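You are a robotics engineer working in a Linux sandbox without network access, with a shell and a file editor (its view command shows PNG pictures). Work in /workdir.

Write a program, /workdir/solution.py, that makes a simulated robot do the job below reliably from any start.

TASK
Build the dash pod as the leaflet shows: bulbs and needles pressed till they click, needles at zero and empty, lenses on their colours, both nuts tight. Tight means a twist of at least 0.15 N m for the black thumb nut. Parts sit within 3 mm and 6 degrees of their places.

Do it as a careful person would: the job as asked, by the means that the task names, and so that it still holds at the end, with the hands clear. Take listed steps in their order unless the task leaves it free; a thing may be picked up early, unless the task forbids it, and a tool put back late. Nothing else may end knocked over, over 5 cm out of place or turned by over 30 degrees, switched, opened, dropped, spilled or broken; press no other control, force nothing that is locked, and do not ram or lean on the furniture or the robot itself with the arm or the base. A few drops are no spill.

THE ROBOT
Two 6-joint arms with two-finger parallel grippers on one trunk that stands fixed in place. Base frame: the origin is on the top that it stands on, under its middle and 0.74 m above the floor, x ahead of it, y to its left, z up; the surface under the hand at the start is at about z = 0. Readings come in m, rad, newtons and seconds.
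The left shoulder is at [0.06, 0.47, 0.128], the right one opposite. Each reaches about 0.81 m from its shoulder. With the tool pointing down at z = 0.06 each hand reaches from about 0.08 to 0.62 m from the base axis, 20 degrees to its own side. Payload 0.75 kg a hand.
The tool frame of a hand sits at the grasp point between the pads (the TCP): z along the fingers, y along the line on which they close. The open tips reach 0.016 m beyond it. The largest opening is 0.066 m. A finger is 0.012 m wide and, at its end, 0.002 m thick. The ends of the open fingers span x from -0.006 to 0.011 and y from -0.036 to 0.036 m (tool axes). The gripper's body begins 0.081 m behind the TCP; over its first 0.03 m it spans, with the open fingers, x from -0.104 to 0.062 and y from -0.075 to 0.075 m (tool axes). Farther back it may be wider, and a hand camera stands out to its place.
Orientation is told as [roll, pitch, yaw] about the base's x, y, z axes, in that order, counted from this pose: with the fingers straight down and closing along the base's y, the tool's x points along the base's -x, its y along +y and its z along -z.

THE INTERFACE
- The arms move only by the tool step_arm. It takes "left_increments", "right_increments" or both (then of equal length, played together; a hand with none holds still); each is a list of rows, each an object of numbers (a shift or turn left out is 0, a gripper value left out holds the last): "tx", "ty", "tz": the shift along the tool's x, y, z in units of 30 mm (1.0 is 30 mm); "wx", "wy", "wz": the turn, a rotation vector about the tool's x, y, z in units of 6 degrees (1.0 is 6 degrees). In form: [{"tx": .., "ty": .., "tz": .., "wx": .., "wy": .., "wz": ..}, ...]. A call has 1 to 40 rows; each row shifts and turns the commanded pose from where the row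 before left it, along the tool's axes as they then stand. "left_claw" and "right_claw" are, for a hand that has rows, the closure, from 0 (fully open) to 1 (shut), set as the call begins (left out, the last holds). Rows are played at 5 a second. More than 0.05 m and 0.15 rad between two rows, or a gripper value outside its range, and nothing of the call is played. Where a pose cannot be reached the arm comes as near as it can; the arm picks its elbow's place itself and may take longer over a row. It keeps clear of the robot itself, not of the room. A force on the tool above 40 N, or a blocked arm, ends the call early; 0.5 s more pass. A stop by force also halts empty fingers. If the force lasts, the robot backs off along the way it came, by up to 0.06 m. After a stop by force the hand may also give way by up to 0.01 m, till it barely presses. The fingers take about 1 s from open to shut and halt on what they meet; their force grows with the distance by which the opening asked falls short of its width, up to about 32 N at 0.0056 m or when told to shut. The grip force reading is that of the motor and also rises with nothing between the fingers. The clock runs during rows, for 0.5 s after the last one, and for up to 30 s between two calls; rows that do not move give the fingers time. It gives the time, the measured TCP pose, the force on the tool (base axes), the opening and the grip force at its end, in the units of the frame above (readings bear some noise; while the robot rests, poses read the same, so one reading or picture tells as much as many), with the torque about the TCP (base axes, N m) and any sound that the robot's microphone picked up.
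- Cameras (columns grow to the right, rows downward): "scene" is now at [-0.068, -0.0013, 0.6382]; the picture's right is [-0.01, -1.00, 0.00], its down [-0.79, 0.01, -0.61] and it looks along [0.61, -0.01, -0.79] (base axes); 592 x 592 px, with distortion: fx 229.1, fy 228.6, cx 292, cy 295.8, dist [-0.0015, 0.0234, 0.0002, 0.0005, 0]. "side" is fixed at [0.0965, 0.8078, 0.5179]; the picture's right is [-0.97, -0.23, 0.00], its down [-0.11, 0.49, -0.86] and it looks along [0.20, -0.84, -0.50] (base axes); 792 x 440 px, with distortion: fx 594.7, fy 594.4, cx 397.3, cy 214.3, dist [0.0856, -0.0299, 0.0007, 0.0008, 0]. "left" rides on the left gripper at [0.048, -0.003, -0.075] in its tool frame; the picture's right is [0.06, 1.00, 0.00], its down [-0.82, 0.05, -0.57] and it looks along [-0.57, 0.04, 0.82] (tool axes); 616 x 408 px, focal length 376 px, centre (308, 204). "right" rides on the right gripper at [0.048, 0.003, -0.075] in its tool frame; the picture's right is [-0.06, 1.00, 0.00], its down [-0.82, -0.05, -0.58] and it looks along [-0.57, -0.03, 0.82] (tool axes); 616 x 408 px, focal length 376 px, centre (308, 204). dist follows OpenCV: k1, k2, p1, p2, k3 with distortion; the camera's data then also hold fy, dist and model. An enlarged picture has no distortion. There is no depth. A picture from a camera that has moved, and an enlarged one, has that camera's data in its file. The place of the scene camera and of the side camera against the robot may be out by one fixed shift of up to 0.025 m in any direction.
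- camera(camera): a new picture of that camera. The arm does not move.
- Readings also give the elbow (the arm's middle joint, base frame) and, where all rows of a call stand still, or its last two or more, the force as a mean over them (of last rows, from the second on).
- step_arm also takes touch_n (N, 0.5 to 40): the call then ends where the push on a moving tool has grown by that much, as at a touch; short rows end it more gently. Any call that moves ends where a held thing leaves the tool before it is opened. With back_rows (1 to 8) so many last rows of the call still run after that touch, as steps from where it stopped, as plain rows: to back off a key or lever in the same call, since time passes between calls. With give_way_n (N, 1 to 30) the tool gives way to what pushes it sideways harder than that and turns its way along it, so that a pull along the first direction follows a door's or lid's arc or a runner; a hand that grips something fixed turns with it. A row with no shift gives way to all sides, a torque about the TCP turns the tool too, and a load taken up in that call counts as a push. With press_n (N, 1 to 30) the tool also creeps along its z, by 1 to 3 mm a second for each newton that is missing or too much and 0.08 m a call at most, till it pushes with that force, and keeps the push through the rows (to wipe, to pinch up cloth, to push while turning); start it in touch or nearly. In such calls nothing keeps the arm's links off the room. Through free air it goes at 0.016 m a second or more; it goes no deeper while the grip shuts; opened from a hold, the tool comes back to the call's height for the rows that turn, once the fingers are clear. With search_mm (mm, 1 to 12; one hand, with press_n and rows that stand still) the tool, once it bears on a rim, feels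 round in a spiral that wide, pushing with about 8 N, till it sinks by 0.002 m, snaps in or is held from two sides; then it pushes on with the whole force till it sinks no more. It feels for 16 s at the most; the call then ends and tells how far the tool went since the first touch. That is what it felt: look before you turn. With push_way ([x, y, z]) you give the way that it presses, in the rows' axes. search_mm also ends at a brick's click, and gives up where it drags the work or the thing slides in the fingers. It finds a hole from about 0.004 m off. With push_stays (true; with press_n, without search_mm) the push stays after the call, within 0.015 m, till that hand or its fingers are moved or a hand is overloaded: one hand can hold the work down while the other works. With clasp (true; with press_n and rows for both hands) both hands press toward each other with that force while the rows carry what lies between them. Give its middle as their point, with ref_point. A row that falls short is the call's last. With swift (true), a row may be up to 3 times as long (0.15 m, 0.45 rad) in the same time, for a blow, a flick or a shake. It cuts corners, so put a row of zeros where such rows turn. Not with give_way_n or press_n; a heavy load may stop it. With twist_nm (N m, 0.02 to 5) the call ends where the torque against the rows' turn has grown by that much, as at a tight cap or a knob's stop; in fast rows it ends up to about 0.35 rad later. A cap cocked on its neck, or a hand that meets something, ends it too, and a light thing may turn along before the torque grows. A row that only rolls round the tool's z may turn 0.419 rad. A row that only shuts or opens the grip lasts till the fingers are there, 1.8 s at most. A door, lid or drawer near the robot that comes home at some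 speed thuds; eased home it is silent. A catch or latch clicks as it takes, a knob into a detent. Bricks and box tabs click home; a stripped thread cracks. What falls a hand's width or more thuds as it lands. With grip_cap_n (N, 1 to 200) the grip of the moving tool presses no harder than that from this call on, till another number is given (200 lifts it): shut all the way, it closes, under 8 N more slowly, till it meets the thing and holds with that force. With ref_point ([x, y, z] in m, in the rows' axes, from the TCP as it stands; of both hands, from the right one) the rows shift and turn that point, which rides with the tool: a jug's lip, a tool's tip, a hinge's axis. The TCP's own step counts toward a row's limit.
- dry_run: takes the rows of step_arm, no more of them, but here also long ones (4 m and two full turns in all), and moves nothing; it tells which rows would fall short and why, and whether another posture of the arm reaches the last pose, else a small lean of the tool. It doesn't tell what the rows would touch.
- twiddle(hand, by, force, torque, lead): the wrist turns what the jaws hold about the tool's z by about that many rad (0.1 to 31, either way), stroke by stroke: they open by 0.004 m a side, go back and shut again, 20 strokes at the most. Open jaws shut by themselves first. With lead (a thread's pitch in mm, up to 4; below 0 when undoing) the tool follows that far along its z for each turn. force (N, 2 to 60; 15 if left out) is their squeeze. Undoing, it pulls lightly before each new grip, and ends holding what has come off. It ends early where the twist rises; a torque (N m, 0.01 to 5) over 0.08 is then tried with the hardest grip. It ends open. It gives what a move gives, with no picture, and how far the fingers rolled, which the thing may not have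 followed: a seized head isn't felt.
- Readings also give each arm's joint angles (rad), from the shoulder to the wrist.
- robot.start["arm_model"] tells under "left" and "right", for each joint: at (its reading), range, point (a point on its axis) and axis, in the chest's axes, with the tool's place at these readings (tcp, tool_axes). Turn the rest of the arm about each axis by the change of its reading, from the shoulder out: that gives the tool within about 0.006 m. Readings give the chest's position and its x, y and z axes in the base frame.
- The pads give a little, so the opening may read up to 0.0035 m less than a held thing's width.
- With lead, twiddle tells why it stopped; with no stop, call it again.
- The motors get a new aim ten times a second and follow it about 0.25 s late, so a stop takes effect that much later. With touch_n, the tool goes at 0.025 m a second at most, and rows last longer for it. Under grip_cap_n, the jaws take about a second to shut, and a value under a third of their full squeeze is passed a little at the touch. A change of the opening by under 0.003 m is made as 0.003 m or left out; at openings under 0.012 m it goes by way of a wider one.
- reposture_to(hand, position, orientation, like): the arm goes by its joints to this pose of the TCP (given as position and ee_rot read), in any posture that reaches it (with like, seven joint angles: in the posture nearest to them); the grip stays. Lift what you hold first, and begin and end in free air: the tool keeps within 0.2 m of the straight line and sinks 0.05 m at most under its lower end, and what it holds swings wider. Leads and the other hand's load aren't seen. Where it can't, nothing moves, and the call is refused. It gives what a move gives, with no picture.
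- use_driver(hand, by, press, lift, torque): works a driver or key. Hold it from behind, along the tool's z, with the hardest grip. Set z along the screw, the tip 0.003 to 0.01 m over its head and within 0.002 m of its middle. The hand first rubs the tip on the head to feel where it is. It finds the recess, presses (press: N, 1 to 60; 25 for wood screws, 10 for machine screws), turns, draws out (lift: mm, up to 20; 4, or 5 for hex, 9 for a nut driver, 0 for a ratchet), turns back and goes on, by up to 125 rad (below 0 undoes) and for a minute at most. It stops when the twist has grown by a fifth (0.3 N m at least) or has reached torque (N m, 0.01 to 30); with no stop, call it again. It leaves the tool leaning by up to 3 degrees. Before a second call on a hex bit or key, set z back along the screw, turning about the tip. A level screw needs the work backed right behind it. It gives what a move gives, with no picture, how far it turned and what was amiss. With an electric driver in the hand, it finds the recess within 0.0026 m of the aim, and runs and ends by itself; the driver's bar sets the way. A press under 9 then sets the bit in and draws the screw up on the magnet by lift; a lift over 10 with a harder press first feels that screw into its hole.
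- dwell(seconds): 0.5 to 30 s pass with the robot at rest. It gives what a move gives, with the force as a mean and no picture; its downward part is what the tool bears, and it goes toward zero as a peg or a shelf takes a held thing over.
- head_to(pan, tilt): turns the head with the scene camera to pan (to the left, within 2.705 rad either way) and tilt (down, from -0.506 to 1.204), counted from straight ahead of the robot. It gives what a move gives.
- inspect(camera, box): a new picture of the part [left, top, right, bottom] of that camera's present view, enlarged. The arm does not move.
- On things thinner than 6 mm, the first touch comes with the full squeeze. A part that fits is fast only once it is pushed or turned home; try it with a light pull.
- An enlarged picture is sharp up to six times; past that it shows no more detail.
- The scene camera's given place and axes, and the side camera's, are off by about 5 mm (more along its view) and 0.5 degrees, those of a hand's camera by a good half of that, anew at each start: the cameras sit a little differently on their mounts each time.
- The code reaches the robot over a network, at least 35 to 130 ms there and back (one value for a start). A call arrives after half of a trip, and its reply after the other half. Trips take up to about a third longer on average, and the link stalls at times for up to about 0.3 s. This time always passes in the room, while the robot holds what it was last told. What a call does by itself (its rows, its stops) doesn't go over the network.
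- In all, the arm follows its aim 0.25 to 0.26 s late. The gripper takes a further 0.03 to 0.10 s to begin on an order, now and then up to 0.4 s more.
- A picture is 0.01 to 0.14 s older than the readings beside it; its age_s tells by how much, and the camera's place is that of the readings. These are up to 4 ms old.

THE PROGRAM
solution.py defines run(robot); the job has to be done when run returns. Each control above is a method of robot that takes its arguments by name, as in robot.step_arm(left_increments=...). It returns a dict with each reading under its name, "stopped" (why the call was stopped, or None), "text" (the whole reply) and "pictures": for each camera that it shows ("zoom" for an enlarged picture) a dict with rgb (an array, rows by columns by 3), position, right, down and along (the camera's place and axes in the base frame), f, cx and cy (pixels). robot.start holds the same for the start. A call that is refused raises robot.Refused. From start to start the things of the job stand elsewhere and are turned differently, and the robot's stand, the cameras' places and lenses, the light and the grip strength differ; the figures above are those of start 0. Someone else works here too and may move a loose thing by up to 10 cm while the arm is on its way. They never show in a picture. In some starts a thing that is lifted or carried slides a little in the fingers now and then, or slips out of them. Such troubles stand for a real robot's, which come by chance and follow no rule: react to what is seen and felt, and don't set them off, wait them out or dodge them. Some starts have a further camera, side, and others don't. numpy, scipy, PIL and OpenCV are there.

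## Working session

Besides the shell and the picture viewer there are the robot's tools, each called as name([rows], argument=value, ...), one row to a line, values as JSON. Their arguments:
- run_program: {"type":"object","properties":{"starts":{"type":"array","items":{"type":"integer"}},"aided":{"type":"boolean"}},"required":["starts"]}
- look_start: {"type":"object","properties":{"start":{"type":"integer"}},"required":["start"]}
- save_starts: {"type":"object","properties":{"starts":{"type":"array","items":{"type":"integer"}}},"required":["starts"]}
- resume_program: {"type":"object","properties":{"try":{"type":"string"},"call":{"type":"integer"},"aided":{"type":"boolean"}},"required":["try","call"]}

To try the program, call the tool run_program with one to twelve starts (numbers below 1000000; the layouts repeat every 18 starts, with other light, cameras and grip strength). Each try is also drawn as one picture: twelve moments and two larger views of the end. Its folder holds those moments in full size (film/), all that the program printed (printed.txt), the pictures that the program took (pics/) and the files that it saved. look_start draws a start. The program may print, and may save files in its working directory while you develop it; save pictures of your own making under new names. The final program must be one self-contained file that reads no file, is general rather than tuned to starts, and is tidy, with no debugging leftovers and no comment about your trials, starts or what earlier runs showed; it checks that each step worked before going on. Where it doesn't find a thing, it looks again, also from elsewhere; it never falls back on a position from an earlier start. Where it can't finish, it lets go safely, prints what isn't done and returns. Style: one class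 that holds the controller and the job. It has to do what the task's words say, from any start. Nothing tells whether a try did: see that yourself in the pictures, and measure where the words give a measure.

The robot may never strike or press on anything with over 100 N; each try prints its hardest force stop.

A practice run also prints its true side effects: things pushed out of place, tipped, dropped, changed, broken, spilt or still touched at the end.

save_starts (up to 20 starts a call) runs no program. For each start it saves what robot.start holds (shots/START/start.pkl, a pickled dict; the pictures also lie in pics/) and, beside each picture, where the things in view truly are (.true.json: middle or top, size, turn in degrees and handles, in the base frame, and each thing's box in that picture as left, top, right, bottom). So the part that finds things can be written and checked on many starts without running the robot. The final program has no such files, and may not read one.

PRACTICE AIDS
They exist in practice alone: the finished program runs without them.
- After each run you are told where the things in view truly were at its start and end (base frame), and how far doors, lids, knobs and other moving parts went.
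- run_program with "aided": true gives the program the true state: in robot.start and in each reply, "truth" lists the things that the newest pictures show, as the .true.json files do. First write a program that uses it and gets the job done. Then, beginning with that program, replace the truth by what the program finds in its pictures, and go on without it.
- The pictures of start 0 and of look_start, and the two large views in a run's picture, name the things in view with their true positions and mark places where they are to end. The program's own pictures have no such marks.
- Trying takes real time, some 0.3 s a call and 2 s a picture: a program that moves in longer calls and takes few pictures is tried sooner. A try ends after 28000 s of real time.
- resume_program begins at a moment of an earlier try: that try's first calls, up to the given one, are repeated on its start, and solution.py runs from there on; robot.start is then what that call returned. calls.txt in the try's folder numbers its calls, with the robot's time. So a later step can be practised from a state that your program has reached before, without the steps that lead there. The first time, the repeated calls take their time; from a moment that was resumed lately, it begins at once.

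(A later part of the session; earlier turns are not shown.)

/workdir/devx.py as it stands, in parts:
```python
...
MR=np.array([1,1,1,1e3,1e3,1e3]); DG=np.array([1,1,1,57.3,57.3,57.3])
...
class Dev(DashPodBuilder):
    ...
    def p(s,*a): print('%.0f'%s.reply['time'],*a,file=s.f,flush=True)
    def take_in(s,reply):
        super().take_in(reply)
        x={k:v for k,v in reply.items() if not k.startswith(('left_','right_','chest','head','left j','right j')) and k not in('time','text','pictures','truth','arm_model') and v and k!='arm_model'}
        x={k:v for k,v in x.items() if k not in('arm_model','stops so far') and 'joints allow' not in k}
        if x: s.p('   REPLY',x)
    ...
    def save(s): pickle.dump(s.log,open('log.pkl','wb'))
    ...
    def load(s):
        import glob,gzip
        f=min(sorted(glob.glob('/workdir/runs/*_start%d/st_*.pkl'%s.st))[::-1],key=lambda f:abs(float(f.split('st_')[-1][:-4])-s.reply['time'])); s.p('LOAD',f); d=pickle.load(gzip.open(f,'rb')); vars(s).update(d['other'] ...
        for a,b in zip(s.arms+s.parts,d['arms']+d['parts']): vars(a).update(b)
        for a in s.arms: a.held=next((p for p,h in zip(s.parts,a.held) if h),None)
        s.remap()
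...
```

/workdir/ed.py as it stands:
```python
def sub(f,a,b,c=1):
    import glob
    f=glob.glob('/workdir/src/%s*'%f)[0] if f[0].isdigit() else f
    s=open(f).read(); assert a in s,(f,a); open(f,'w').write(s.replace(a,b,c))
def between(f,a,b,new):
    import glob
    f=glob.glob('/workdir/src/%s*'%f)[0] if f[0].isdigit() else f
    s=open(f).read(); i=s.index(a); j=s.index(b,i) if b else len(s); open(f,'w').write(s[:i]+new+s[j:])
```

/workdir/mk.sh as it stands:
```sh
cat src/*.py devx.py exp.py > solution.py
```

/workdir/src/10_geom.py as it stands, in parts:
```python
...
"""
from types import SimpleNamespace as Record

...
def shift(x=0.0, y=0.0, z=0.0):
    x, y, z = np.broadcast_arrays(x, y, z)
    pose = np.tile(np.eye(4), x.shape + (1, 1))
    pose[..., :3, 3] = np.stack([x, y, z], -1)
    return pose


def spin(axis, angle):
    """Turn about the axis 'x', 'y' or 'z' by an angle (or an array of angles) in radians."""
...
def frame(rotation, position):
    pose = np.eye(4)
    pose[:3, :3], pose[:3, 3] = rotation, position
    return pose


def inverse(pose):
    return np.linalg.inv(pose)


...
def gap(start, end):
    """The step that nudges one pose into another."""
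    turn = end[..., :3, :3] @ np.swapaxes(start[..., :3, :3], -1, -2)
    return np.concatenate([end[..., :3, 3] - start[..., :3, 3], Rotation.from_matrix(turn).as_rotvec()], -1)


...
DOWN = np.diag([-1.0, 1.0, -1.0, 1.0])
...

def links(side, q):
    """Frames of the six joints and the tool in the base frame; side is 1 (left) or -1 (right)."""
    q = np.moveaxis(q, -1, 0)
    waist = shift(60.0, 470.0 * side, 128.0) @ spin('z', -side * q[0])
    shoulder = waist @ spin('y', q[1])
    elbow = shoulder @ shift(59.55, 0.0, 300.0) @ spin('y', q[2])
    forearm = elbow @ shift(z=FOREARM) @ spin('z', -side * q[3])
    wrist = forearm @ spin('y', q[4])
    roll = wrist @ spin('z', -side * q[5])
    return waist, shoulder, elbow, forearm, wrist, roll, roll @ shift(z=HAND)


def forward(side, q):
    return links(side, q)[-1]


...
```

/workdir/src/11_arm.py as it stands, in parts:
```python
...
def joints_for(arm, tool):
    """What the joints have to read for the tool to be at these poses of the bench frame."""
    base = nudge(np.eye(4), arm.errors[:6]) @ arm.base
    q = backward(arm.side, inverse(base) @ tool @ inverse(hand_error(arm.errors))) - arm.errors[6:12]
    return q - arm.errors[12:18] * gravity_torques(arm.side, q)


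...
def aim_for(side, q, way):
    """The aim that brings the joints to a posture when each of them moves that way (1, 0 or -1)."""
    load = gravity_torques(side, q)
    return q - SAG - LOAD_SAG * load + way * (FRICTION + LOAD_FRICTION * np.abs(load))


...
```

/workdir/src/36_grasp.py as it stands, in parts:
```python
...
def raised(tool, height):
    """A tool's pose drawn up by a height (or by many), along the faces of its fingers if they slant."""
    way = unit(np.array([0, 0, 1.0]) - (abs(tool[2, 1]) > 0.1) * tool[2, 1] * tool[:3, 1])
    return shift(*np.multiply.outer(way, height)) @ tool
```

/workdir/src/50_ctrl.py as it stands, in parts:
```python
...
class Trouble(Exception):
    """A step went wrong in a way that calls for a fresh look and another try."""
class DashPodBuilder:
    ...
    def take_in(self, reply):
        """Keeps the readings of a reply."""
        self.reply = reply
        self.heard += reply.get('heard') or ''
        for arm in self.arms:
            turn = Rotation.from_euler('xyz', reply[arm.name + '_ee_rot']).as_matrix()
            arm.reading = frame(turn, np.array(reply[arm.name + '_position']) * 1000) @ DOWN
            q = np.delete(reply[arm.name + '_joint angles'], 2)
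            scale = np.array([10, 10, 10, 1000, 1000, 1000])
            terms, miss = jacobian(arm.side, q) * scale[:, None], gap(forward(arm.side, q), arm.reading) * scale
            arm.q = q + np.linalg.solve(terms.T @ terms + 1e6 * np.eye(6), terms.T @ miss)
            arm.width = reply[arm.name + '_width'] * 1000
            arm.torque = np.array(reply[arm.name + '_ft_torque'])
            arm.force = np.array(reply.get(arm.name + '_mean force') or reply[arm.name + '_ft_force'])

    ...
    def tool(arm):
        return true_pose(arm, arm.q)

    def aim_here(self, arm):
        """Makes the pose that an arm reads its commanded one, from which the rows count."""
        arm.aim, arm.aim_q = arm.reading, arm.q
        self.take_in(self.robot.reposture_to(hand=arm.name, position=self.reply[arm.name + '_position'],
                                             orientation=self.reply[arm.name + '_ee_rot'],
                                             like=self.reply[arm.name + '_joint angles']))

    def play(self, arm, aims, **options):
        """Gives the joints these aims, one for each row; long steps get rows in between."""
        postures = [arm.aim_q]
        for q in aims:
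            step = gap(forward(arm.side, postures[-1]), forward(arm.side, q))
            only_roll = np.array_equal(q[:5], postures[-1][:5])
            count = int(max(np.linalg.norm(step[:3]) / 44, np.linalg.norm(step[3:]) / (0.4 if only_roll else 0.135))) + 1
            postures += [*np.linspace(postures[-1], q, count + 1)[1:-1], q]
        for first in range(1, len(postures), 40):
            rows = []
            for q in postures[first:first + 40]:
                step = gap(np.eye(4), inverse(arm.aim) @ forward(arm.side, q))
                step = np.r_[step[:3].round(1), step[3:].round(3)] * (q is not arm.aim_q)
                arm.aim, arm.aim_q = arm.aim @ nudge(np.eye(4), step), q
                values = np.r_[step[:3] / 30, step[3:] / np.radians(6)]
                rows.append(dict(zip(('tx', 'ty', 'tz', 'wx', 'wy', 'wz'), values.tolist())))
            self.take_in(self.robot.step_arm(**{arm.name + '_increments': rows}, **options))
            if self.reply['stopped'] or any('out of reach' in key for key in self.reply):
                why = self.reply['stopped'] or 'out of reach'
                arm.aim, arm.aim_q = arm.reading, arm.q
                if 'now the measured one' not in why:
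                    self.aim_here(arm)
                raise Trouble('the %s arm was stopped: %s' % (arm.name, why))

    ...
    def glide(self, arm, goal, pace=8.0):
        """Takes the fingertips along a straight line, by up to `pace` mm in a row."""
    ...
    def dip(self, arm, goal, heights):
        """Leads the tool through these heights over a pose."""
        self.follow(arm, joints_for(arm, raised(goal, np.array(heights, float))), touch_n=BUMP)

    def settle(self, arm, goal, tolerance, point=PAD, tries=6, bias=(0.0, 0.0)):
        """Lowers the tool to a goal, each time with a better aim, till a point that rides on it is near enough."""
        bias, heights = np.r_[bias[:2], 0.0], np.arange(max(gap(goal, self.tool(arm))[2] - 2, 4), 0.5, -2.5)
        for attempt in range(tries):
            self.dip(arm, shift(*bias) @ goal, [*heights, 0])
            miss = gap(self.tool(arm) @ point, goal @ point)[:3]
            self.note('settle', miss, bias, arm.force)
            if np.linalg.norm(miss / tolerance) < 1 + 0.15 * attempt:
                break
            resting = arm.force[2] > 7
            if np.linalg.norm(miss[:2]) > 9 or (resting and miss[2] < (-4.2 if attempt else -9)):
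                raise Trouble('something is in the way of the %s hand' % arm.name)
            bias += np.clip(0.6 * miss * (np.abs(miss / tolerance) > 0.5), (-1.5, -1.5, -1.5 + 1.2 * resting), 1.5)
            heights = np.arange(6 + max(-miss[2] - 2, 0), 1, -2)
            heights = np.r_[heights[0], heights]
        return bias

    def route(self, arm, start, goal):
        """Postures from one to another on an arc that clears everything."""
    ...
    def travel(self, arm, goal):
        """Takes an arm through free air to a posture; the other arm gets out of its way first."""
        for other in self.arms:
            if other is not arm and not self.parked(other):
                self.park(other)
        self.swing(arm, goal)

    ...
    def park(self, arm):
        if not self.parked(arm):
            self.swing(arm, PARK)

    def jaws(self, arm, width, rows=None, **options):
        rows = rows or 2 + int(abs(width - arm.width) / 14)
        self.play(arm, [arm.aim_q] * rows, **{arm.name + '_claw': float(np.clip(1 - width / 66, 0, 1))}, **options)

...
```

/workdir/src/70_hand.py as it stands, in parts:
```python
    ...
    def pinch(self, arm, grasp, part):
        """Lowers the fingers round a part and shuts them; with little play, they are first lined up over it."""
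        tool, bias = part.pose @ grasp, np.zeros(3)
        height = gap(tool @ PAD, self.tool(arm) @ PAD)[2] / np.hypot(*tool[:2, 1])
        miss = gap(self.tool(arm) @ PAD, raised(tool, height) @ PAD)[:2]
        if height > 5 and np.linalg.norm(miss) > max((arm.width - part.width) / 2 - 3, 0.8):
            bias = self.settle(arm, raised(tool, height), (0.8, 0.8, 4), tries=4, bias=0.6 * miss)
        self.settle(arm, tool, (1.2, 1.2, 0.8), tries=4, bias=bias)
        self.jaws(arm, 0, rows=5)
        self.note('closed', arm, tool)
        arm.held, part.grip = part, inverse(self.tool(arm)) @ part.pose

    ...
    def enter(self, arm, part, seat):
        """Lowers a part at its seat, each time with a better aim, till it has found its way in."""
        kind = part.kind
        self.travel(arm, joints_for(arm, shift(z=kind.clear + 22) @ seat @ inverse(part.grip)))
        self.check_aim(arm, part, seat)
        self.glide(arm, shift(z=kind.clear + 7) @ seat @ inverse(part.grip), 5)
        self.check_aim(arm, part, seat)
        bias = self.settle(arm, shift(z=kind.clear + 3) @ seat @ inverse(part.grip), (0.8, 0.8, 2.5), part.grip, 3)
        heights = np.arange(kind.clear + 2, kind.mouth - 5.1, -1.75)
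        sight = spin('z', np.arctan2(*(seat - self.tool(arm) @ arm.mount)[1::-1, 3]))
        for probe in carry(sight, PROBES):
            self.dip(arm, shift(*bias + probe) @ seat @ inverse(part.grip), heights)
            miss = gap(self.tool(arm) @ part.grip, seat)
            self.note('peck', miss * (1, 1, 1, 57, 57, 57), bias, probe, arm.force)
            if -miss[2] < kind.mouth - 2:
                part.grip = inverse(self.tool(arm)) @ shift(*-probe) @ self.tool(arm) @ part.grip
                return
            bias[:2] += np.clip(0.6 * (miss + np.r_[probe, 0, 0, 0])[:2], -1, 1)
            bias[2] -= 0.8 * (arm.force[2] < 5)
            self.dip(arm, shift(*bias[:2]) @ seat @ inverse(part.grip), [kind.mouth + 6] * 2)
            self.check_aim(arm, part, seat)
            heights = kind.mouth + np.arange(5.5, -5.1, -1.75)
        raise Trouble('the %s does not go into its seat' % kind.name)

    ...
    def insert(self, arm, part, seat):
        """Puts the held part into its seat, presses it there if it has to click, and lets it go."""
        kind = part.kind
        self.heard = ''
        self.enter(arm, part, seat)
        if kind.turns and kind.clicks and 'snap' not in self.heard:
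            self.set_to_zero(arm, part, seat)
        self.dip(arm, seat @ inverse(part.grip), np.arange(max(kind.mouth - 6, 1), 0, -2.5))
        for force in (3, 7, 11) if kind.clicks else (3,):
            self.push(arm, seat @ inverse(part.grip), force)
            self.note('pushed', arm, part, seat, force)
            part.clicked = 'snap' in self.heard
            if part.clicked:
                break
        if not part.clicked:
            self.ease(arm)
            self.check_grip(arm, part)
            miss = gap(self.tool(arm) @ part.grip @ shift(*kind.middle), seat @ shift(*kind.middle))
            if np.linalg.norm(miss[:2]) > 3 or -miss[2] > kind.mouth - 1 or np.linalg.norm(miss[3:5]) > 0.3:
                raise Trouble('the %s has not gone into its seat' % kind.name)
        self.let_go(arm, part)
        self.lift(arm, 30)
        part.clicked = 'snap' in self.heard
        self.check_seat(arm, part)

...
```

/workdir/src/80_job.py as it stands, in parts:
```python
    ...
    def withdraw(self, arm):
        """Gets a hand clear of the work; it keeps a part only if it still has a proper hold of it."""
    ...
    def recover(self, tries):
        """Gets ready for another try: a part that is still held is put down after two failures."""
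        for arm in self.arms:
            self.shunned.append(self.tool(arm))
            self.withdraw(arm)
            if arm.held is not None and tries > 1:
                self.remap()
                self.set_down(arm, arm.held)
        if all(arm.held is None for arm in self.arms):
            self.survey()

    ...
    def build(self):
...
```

```bash
cd /workdir && cat > t.py <<'E'
from ed import *
between('50','    def aim_here','    def play','''    def aim_here(self, arm):
        """Gives an arm a known commanded pose for the rows to count from: the one that holds it where it is."""
        arm.aim_q = aim_for(arm.side, arm.q, 0)
        aim = forward(arm.side, arm.aim_q) @ DOWN
        position, angles = (aim[:3, 3] / 1000).round(4), Rotation.from_matrix(aim[:3, :3]).as_euler('xyz').round(3)
        arm.aim = told_pose(position, angles)
        with suppress(self.robot.Refused):
            self.take_in(self.robot.reposture_to(hand=arm.name, position=position.tolist(), orientation=angles.tolist(),
                                                 like=np.insert(arm.aim_q, 2, 0.0).tolist()))

''')
sub('50','''                arm.aim, arm.aim_q = arm.reading, arm.q
                if 'now the measured one' not in why:
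                    self.aim_here(arm)
''','''                self.aim_here(arm)
''')
sub('50','''            turn = Rotation.from_euler('xyz', reply[arm.name + '_ee_rot']).as_matrix()
            arm.reading = frame(turn, np.array(reply[arm.name + '_position']) * 1000) @ DOWN
''','''            arm.reading = told_pose(reply[arm.name + '_position'], reply[arm.name + '_ee_rot'])
''')
sub('10','''def links(side, q):''','''def told_pose(position, angles):
    """A tool pose from its position (m) and its roll, pitch and yaw."""
    return frame(Rotation.from_euler('xyz', angles).as_matrix(), np.array(position) * 1000) @ DOWN


def links(side, q):''')
sub('10','from types import','from contextlib import suppress\nfrom types import')
sub('80','''            self.withdraw(arm)
''','''            self.withdraw(arm)
            self.aim_here(arm)
''')
E
python t.py; cat >> devx.py <<'E'
    def follow(s,arm,path,*a,**k):
        q0=arm.q; super().follow(arm,path,*a,**k)
        s.log.append(dict(kind='follow',side=arm.side,q0=q0,path=np.array(path)[-8:],q=arm.q,aim_q=arm.aim_q,force=arm.force,t=s.reply['time'],held=arm.held and arm.held.kind.name))
E
cat > exp.py <<'E'
def run(robot):
    s=Dev(robot); rng=np.random.default_rng(s.st); L=s.arms[0]
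    try:
      for a in s.arms: s.aim_here(a); s.park(a)
      for n in range(6):
        P=shift(rng.uniform(-150,50),rng.uniform(0,330),125.)@spin('z',rng.uniform(-2,0))@spin('y',rng.uniform(-.4,.4))@DOWN
        s.travel(L,joints_for(L,raised(P,30.))); s.glide(L,P,5); r=L.reading; s.p('down',gap(P,s.tool(L))*MR)
        s.aim_here(L); s.p('   aim_here',gap(r,L.reading)*MR)
      for el in (0.9,0.75,0.65,0.58,0.52):
        Ps=shift(np.linspace(-60,40,400),np.linspace(0,-220,400),100.)@spin('z',-1.15)@spin('y',-.35)@DOWN
        Q=joints_for(L,Ps); P=Ps[np.nanargmin(abs(Q[:,2]-el))]
        s.travel(L,joints_for(L,raised(P,10.))); s.p('EL',el,P[:3,3],L.q)
        for hs in ([6,6,4,2,0],[2],[6,6,4,2,0],[2],[6,6,4,2,0]):
            s.dip(L,P,hs); s.p('  dip',hs[-1],gap(raised(P,float(hs[-1])),s.tool(L))[:3],1e3*(L.q-joints_for(L,raised(P,float(hs[-1])))).round(4))
    finally: s.save()
E
sh mk.sh
```

```text
(no output)
```

run_program(starts=[103], aided=true)

```text
start 103: the program ran to its end; ended at 118 s after 52 calls; force stops 0; side effects: none; picture: runs/043_start103/film.png
truly, at the start (base frame, m): green lamp lens middle [0.302, 0.217, 0.027], turned -67.0 degrees; blue lamp lens middle [0.315, 0.1, 0.027], turned -90.0 degrees; red lamp lens middle [0.315, 0.256, 0.027], turned -90.0 degrees; orange lamp lens middle [0.315, 0.152, 0.027], turned -90.0 degrees; speedometer middle [0.432, 0.114, 0.027], turned -81.0 degrees; fuel gauge middle [0.384, 0.263, 0.027], turned 145.0 degrees; dash pod cover middle [0.493, -0.369, 0.031], turned 9.0 degrees; dash bulb middle [0.278, 0.261, 0.018], turned 9.0 degrees; dash bulb middle [0.25, 0.205, 0.025], turned -90.0 degrees; dash bulb middle [0.25, 0.165, 0.025], turned -90.0 degrees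; dash bulb middle [0.2, 0.107, 0.009], turned 153.0 degrees; dash bulb middle [0.193, 0.086, 0.006], turned 150.0 degrees; long needle middle [0.193, -0.189, 0.005], turned -7.0 degrees; short needle middle [0.285, -0.252, 0.017], turned 112.0 degrees; black thumb nut middle [0.192, -0.326, 0.012], turned 96.0 degrees; black thumb nut middle [0.323, -0.446, 0.007], turned 3.0 degrees
truly, at the end (base frame, m): green lamp lens middle [0.302, 0.217, 0.027], turned -67.0 degrees; blue lamp lens middle [0.315, 0.1, 0.027], turned -90.0 degrees; red lamp lens middle [0.315, 0.256, 0.027], turned -90.0 degrees; orange lamp lens middle [0.315, 0.152, 0.027], turned -90.0 degrees; speedometer middle [0.432, 0.114, 0.027], turned -81.0 degrees; fuel gauge middle [0.384, 0.263, 0.027], turned 145.0 degrees; dash pod cover middle [0.493, -0.369, 0.031], turned 9.0 degrees; dash bulb middle [0.278, 0.261, 0.018], turned 9.0 degrees; dash bulb middle [0.25, 0.205, 0.025], turned -90.0 degrees; dash bulb middle [0.25, 0.165, 0.025], turned -90.0 degrees; dash bulb middle [0.2, 0.107, 0.009], turned 153.0 degrees; dash bulb middle [0.193, 0.086, 0.006], turned 150.0 degrees; long needle middle [0.193, -0.189, 0.005], turned -7.0 degrees; short needle middle [0.285, -0.252, 0.017], turned 112.0 degrees; black thumb nut middle [0.192, -0.326, 0.012], turned 96.0 degrees; black thumb nut middle [0.323, -0.446, 0.007], turned 3.0 degrees
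```

```bash
cd /workdir && sed 's/  */ /g' runs/043_start103/log.txt | cut -c1-200
```

```text
20 down [-0.43 -0.34 -0.68 3.7 2.31 -3.03]
21 aim_here [-0.1 0.1 -0.4 1. -0.07 4. ]
26 down [-0.33 -0.35 6.7 -7.66 -8.48 1.46]
27 aim_here [ 0. 0. -0.2 0. 0. 0. ]
32 down [-0.25 1.71 -0.15 -3.2 0.02 -1.18]
33 aim_here [ 0. 0. -0.1 1.72 1.02 -0. ]
38 down [ 0.54 0.36 1.51 5.46 -0.46 -0.56]
39 aim_here [-0.1 0.1 0. -0.36 1.87 -0.6 ]
46 down [ 0.55 1.5 -0.49 -0.05 0.21 -0.39]
47 aim_here [-0.2 0. -0.1 0. 0. 0. ]
52 down [ 0.45 1.53 -1.07 -0.59 1.69 3.47]
52 aim_here [0. 0. 0. 0. 0. 0.]
56 EL 0.9 [-18.9 -90.43 100. ] [ 1.15 0.74 0.87 -0. 1.18 0. ]
59 dip 0 [-0.08 1.85 -4.4 ] [ -0.6 -5.7 24.8 -1.6 -18. -0.7]
60 dip 2 [-0.47 1.09 -2.7 ] [ 0.6 -3.4 14.8 -2.1 -9.7 1. ]
62 dip 0 [-0.13 0.36 -1.79] [ 0. -2.3 10.5 -0.3 -9.4 0.3]
64 dip 2 [ 0.16 -0.21 0.11] [ 0.3 5.2 -10.8 -1.3 9.8 0.7]
67 dip 0 [ 0. -0.6 -1.5] [-0.1 6. -6.7 1.7 3.6 0.8]
69 EL 0.75 [ -12.63 -104.21 100. ] [ 1.15 0.82 0.71 -0. 1.25 -0.01]
72 dip 0 [-0.07 -0.27 0.79] [-1.2 2. -6.6 5. 5.1 -1.1]
73 dip 2 [-0.35 0.12 -0.3 ] [-0.8 0.5 -0.4 4.1 1.6 -0.8]
75 dip 0 [ 0.39 -0.05 -0.08] [-0.2 -2.8 6.3 -1.2 -6.9 -0.5]
77 dip 2 [ 0.24 -0.52 -0.29] [-0. -1.2 4.2 -0. -7. -0.7]
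79 dip 0 [-0.16 1.14 -0.21] [-0.6 -3.6 6.8 0.2 -0.4 -1. ]
81 EL 0.65 [ -9.62 -110.83 100. ] [ 1.15 0.87 0.63 -0. 1.29 0. ]
84 dip 0 [1.2 1.18 0.22] [-2.8 -6. 10.9 1.2 -6.2 -1.7]
86 dip 2 [ 0.85 0.13 -0.3 ] [-1.1 -0.8 3. -0.8 -3.8 -0.1]
88 dip 0 [-0.84 0.48 0.71] [ 0.7 -2.9 2.8 0.6 2. 1.6]
90 dip 2 [0.27 1.28 0.9 ] [-0.2 -4.6 5.2 -3.4 1.5 0.8]
92 dip 0 [-0.17 0.15 4.01] [-0.5 -4.9 -3.3 2.1 4.8 -6. ]
94 EL 0.58 [ -7.62 -115.24 100. ] [ 1.15 0.92 0.53 0. 1.34 -0.01]
96 dip 0 [-0.07 0.75 -0.67] [-0.7 -3.1 7.6 1.1 -2.4 -5.9]
98 dip 2 [-0.94 -0.06 -0.09] [ 2. 3.4 -7. -2.1 7.3 -3.2]
100 dip 0 [ 0.3 -0.31 -0.5 ] [-0.7 -1.2 4.5 1.5 -5.9 2.3]
102 dip 2 [-0.41 1.15 -5.32] [ -0. -2.8 21.7 -0.5 -12.1 -2. ]
104 dip 0 [-0.75 0.03 -0.4 ] [-0.1 2.7 -4.5 3.8 5.4 -1.6]
106 EL 0.52 [ -6.12 -118.55 100. ] [ 1.15 0.97 0.45 0. 1.38 -0. ]
109 dip 0 [-0.77 0.43 -0.69] [ 0.8 -3.2 7.9 0.2 -2.3 -1.7]
110 dip 2 [-0.28 -0.17 -0.57] [ 0.2 7.1 -12.7 1.2 9. -2.1]
113 dip 0 [ 0.5 0.79 -0.1 ] [-1.1 -8.2 16.4 -0.3 -9.7 0.8]
115 dip 2 [-0.59 1.76 -5.87] [ -0.8 -11.5 40.3 1.7 -22. -4.6]
118 dip 0 [ 0.13 -0.64 4.6 ] [ -0.3 3.9 -22. 1.8 13.9 -4.3]
```

```bash
cd /workdir && cat > t3.py <<'E'
import re,glob,sys,numpy as np,pickle
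np.set_printoptions(precision=2,suppress=True,linewidth=200)
L=[e for e in pickle.load(open('runs/043_start103/log.pkl','rb')) if e['kind']=='follow']
for e in L[2:8]: print(e['q'],1e3*(e['q']-e['path'][-1]),1e3*(e['path'][-1]-e['q0']))
seqs=[]
for st in (88,90,100,103,104,105):
    cur=[]
    for l in open('runs/042_start%d/log.txt'%st):
        m=re.match(r'\d+ settle \[(.*?)\] \[(.*?)\] \[(.*?)\]',l)
        if m: cur.append([np.array(g.split(),float) for g in m.groups()])
        elif cur: seqs.append(np.array(cur)); cur=[]
raw=[s[:,0]+s[:,1] for s in seqs]
a=np.vstack([r[:-1] for r in raw]); b=np.vstack([r[1:] for r in raw])
print(len(seqs),np.mean([len(r) for r in raw]),'first',np.array([r[0] for r in raw]).mean(0),np.array([r[0] for r in raw]).std(0),'later',b.mean(0),b.std(0),'slope',(a*b).sum(0)/(a*a).sum(0))
E
python t3.py
```

```text
[ 1.2   0.46  1.19 -0.13  1.75 -0.45] [ 3.34 -3.91  6.3  -3.12 -0.1   2.49] [ 1767.98  1160.5  -1069.46  -128.26   310.99  -419.22]
[ 1.2   0.48  1.26 -0.12  1.67 -0.44] [ 1.08  3.9  -3.46  0.22  3.56 -2.52] [ -3.34  17.99  71.46   4.68 -91.05   8.89]
[ 1.    0.76  0.65 -0.06  1.85 -0.43] [ -1.48 -11.04  25.78  -1.97 -11.45   1.91] [-194.24  291.99 -637.65   66.74  197.95    1.99]
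[ 1.    0.74  0.76 -0.06  1.75 -0.42] [ 1.89 -9.89 -5.04 -2.7   4.07  2.99] [   1.48  -12.4   118.07    3.51 -108.79    4.79]
[ 0.9   0.34  1.36 -0.02  1.63 -0.13] [-3.72 -0.23  4.39  0.93 -3.37 -4.38] [ -95.47 -398.51  599.46   31.46 -118.    295.01]
[ 0.91  0.35  1.44 -0.02  1.53 -0.13] [-2.66 -6.69 10.55  1.23 -6.46 -4.04] [  3.72  18.85  68.59  -0.9  -88.19   6.64]
309 1.9514563106796117 first [-0.01 -0.04  0.6 ] [0.73 0.67 1.46] later [-0.04 -0.03  0.61] [0.88 0.75 1.59] slope [0.36 0.28 0.51]
```

```bash
cd /workdir && cat > t.py <<'E'
from ed import *
sub('50','np.clip(0.6 * miss * (np.abs','np.clip(0.4 * miss * (np.abs')
sub('70','tries=4, bias=0.6 * miss)','tries=4, bias=0.3 * miss)')
sub('70','bias[:2] += np.clip(0.6 *','bias[:2] += np.clip(0.4 *')
sub('70','''        self.dip(arm, seat @ inverse(part.grip), np.arange(max(kind.mouth - 6, 1), 0, -2.5))
''','''        height = gap(seat, self.tool(arm) @ part.grip)[2]
        if height > 2:
            self.dip(arm, seat @ inverse(part.grip), np.arange(height - 1.5, 0, -2))
''')
E
python t.py; cat > exp_full.py <<'E'
class Drop(Dev):
    drops=0
    def swing(s,arm,goal):
        if not hasattr(s,'rng'): s.rng=np.random.default_rng(s.st)
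        if arm.held is not None and s.drops<5 and s.rng.uniform()<0.2:
            path=s.route(arm,arm.q,goal)
            if path is not None:
                s.drops+=1; s.follow(arm,path[:1+s.rng.integers(len(path))]); s.p('DROP',arm.held.kind.name,(s.tool(arm)@arm.held.grip)[:3,3])
                s.jaws(arm,min(66,arm.width+12),rows=4); s.jaws(arm,0,rows=4); raise Trouble('DROPPED '+arm.held.kind.name)
        super().swing(arm,goal)
def run(robot):
    d=(Drop if 200<=int(os.getcwd().split('start')[-1])<400 else Dev)(robot); d.keep=True
    try: d.build()
    finally: d.p('END real %.0f cpu %.0f'%(time.time()-d.t0,time.process_time()),'rss',resource.getrusage(0).ru_maxrss//1000); d.save()
E
cp exp_full.py exp.py; sh mk.sh; grep -n "mouth\|clear" src/37_parts.py | cut -c1-170
```

```text
57:    mouth and clear: how far above its seat it has to find its way in, and is clear of what it goes over.
65:                  **{'pivot': (0.0, 0.0), 'round': False, 'turns': False, 'clicks': False, 'clear': facts['mouth'],
74:    return make_kind('bulb', shapes, [], 1.2, width=11.7, band=(7, 18), mouth=7.0, round=True, clicks=True,
81:    return make_kind(colour + ' lens', shapes, marks, 1.8, width=21.0, band=(2, 28), mouth=8.0, clear=26.0, round=True,
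95:    return make_kind(name, shapes, marks, radius / 10, width=2.0 * radius, band=(1, 23), mouth=7.0, clear=12.0, turns=True,
104:    return make_kind(name, shapes, marks, 1.0, width=13.0, band=(0, 9), mouth=6.0, clicks=True, turns=True,
112:    return make_kind('nut', shapes, marks, 1.5, width=24.0, band=(3.5, 13), mouth=2.0, round=True, sway=0.03,
121:    return make_kind('cover', shapes, marks, 4.0, width=6.0, band=(30, 43), mouth=36.0, pivot=(63.0, 0.0), sway=0.003,
184:            for i, local, runs, pixels, found, normal, clear in sets:
187:                weight = 0.6 * runs / kind.spacing * clear / (1 + (miss / (0.3 * pixels)) ** 2) ** 2
190:                met[i], seen[i] = (runs * clear * (np.abs(miss) < 0.5 * pixels)).sum(), runs.sum()
```

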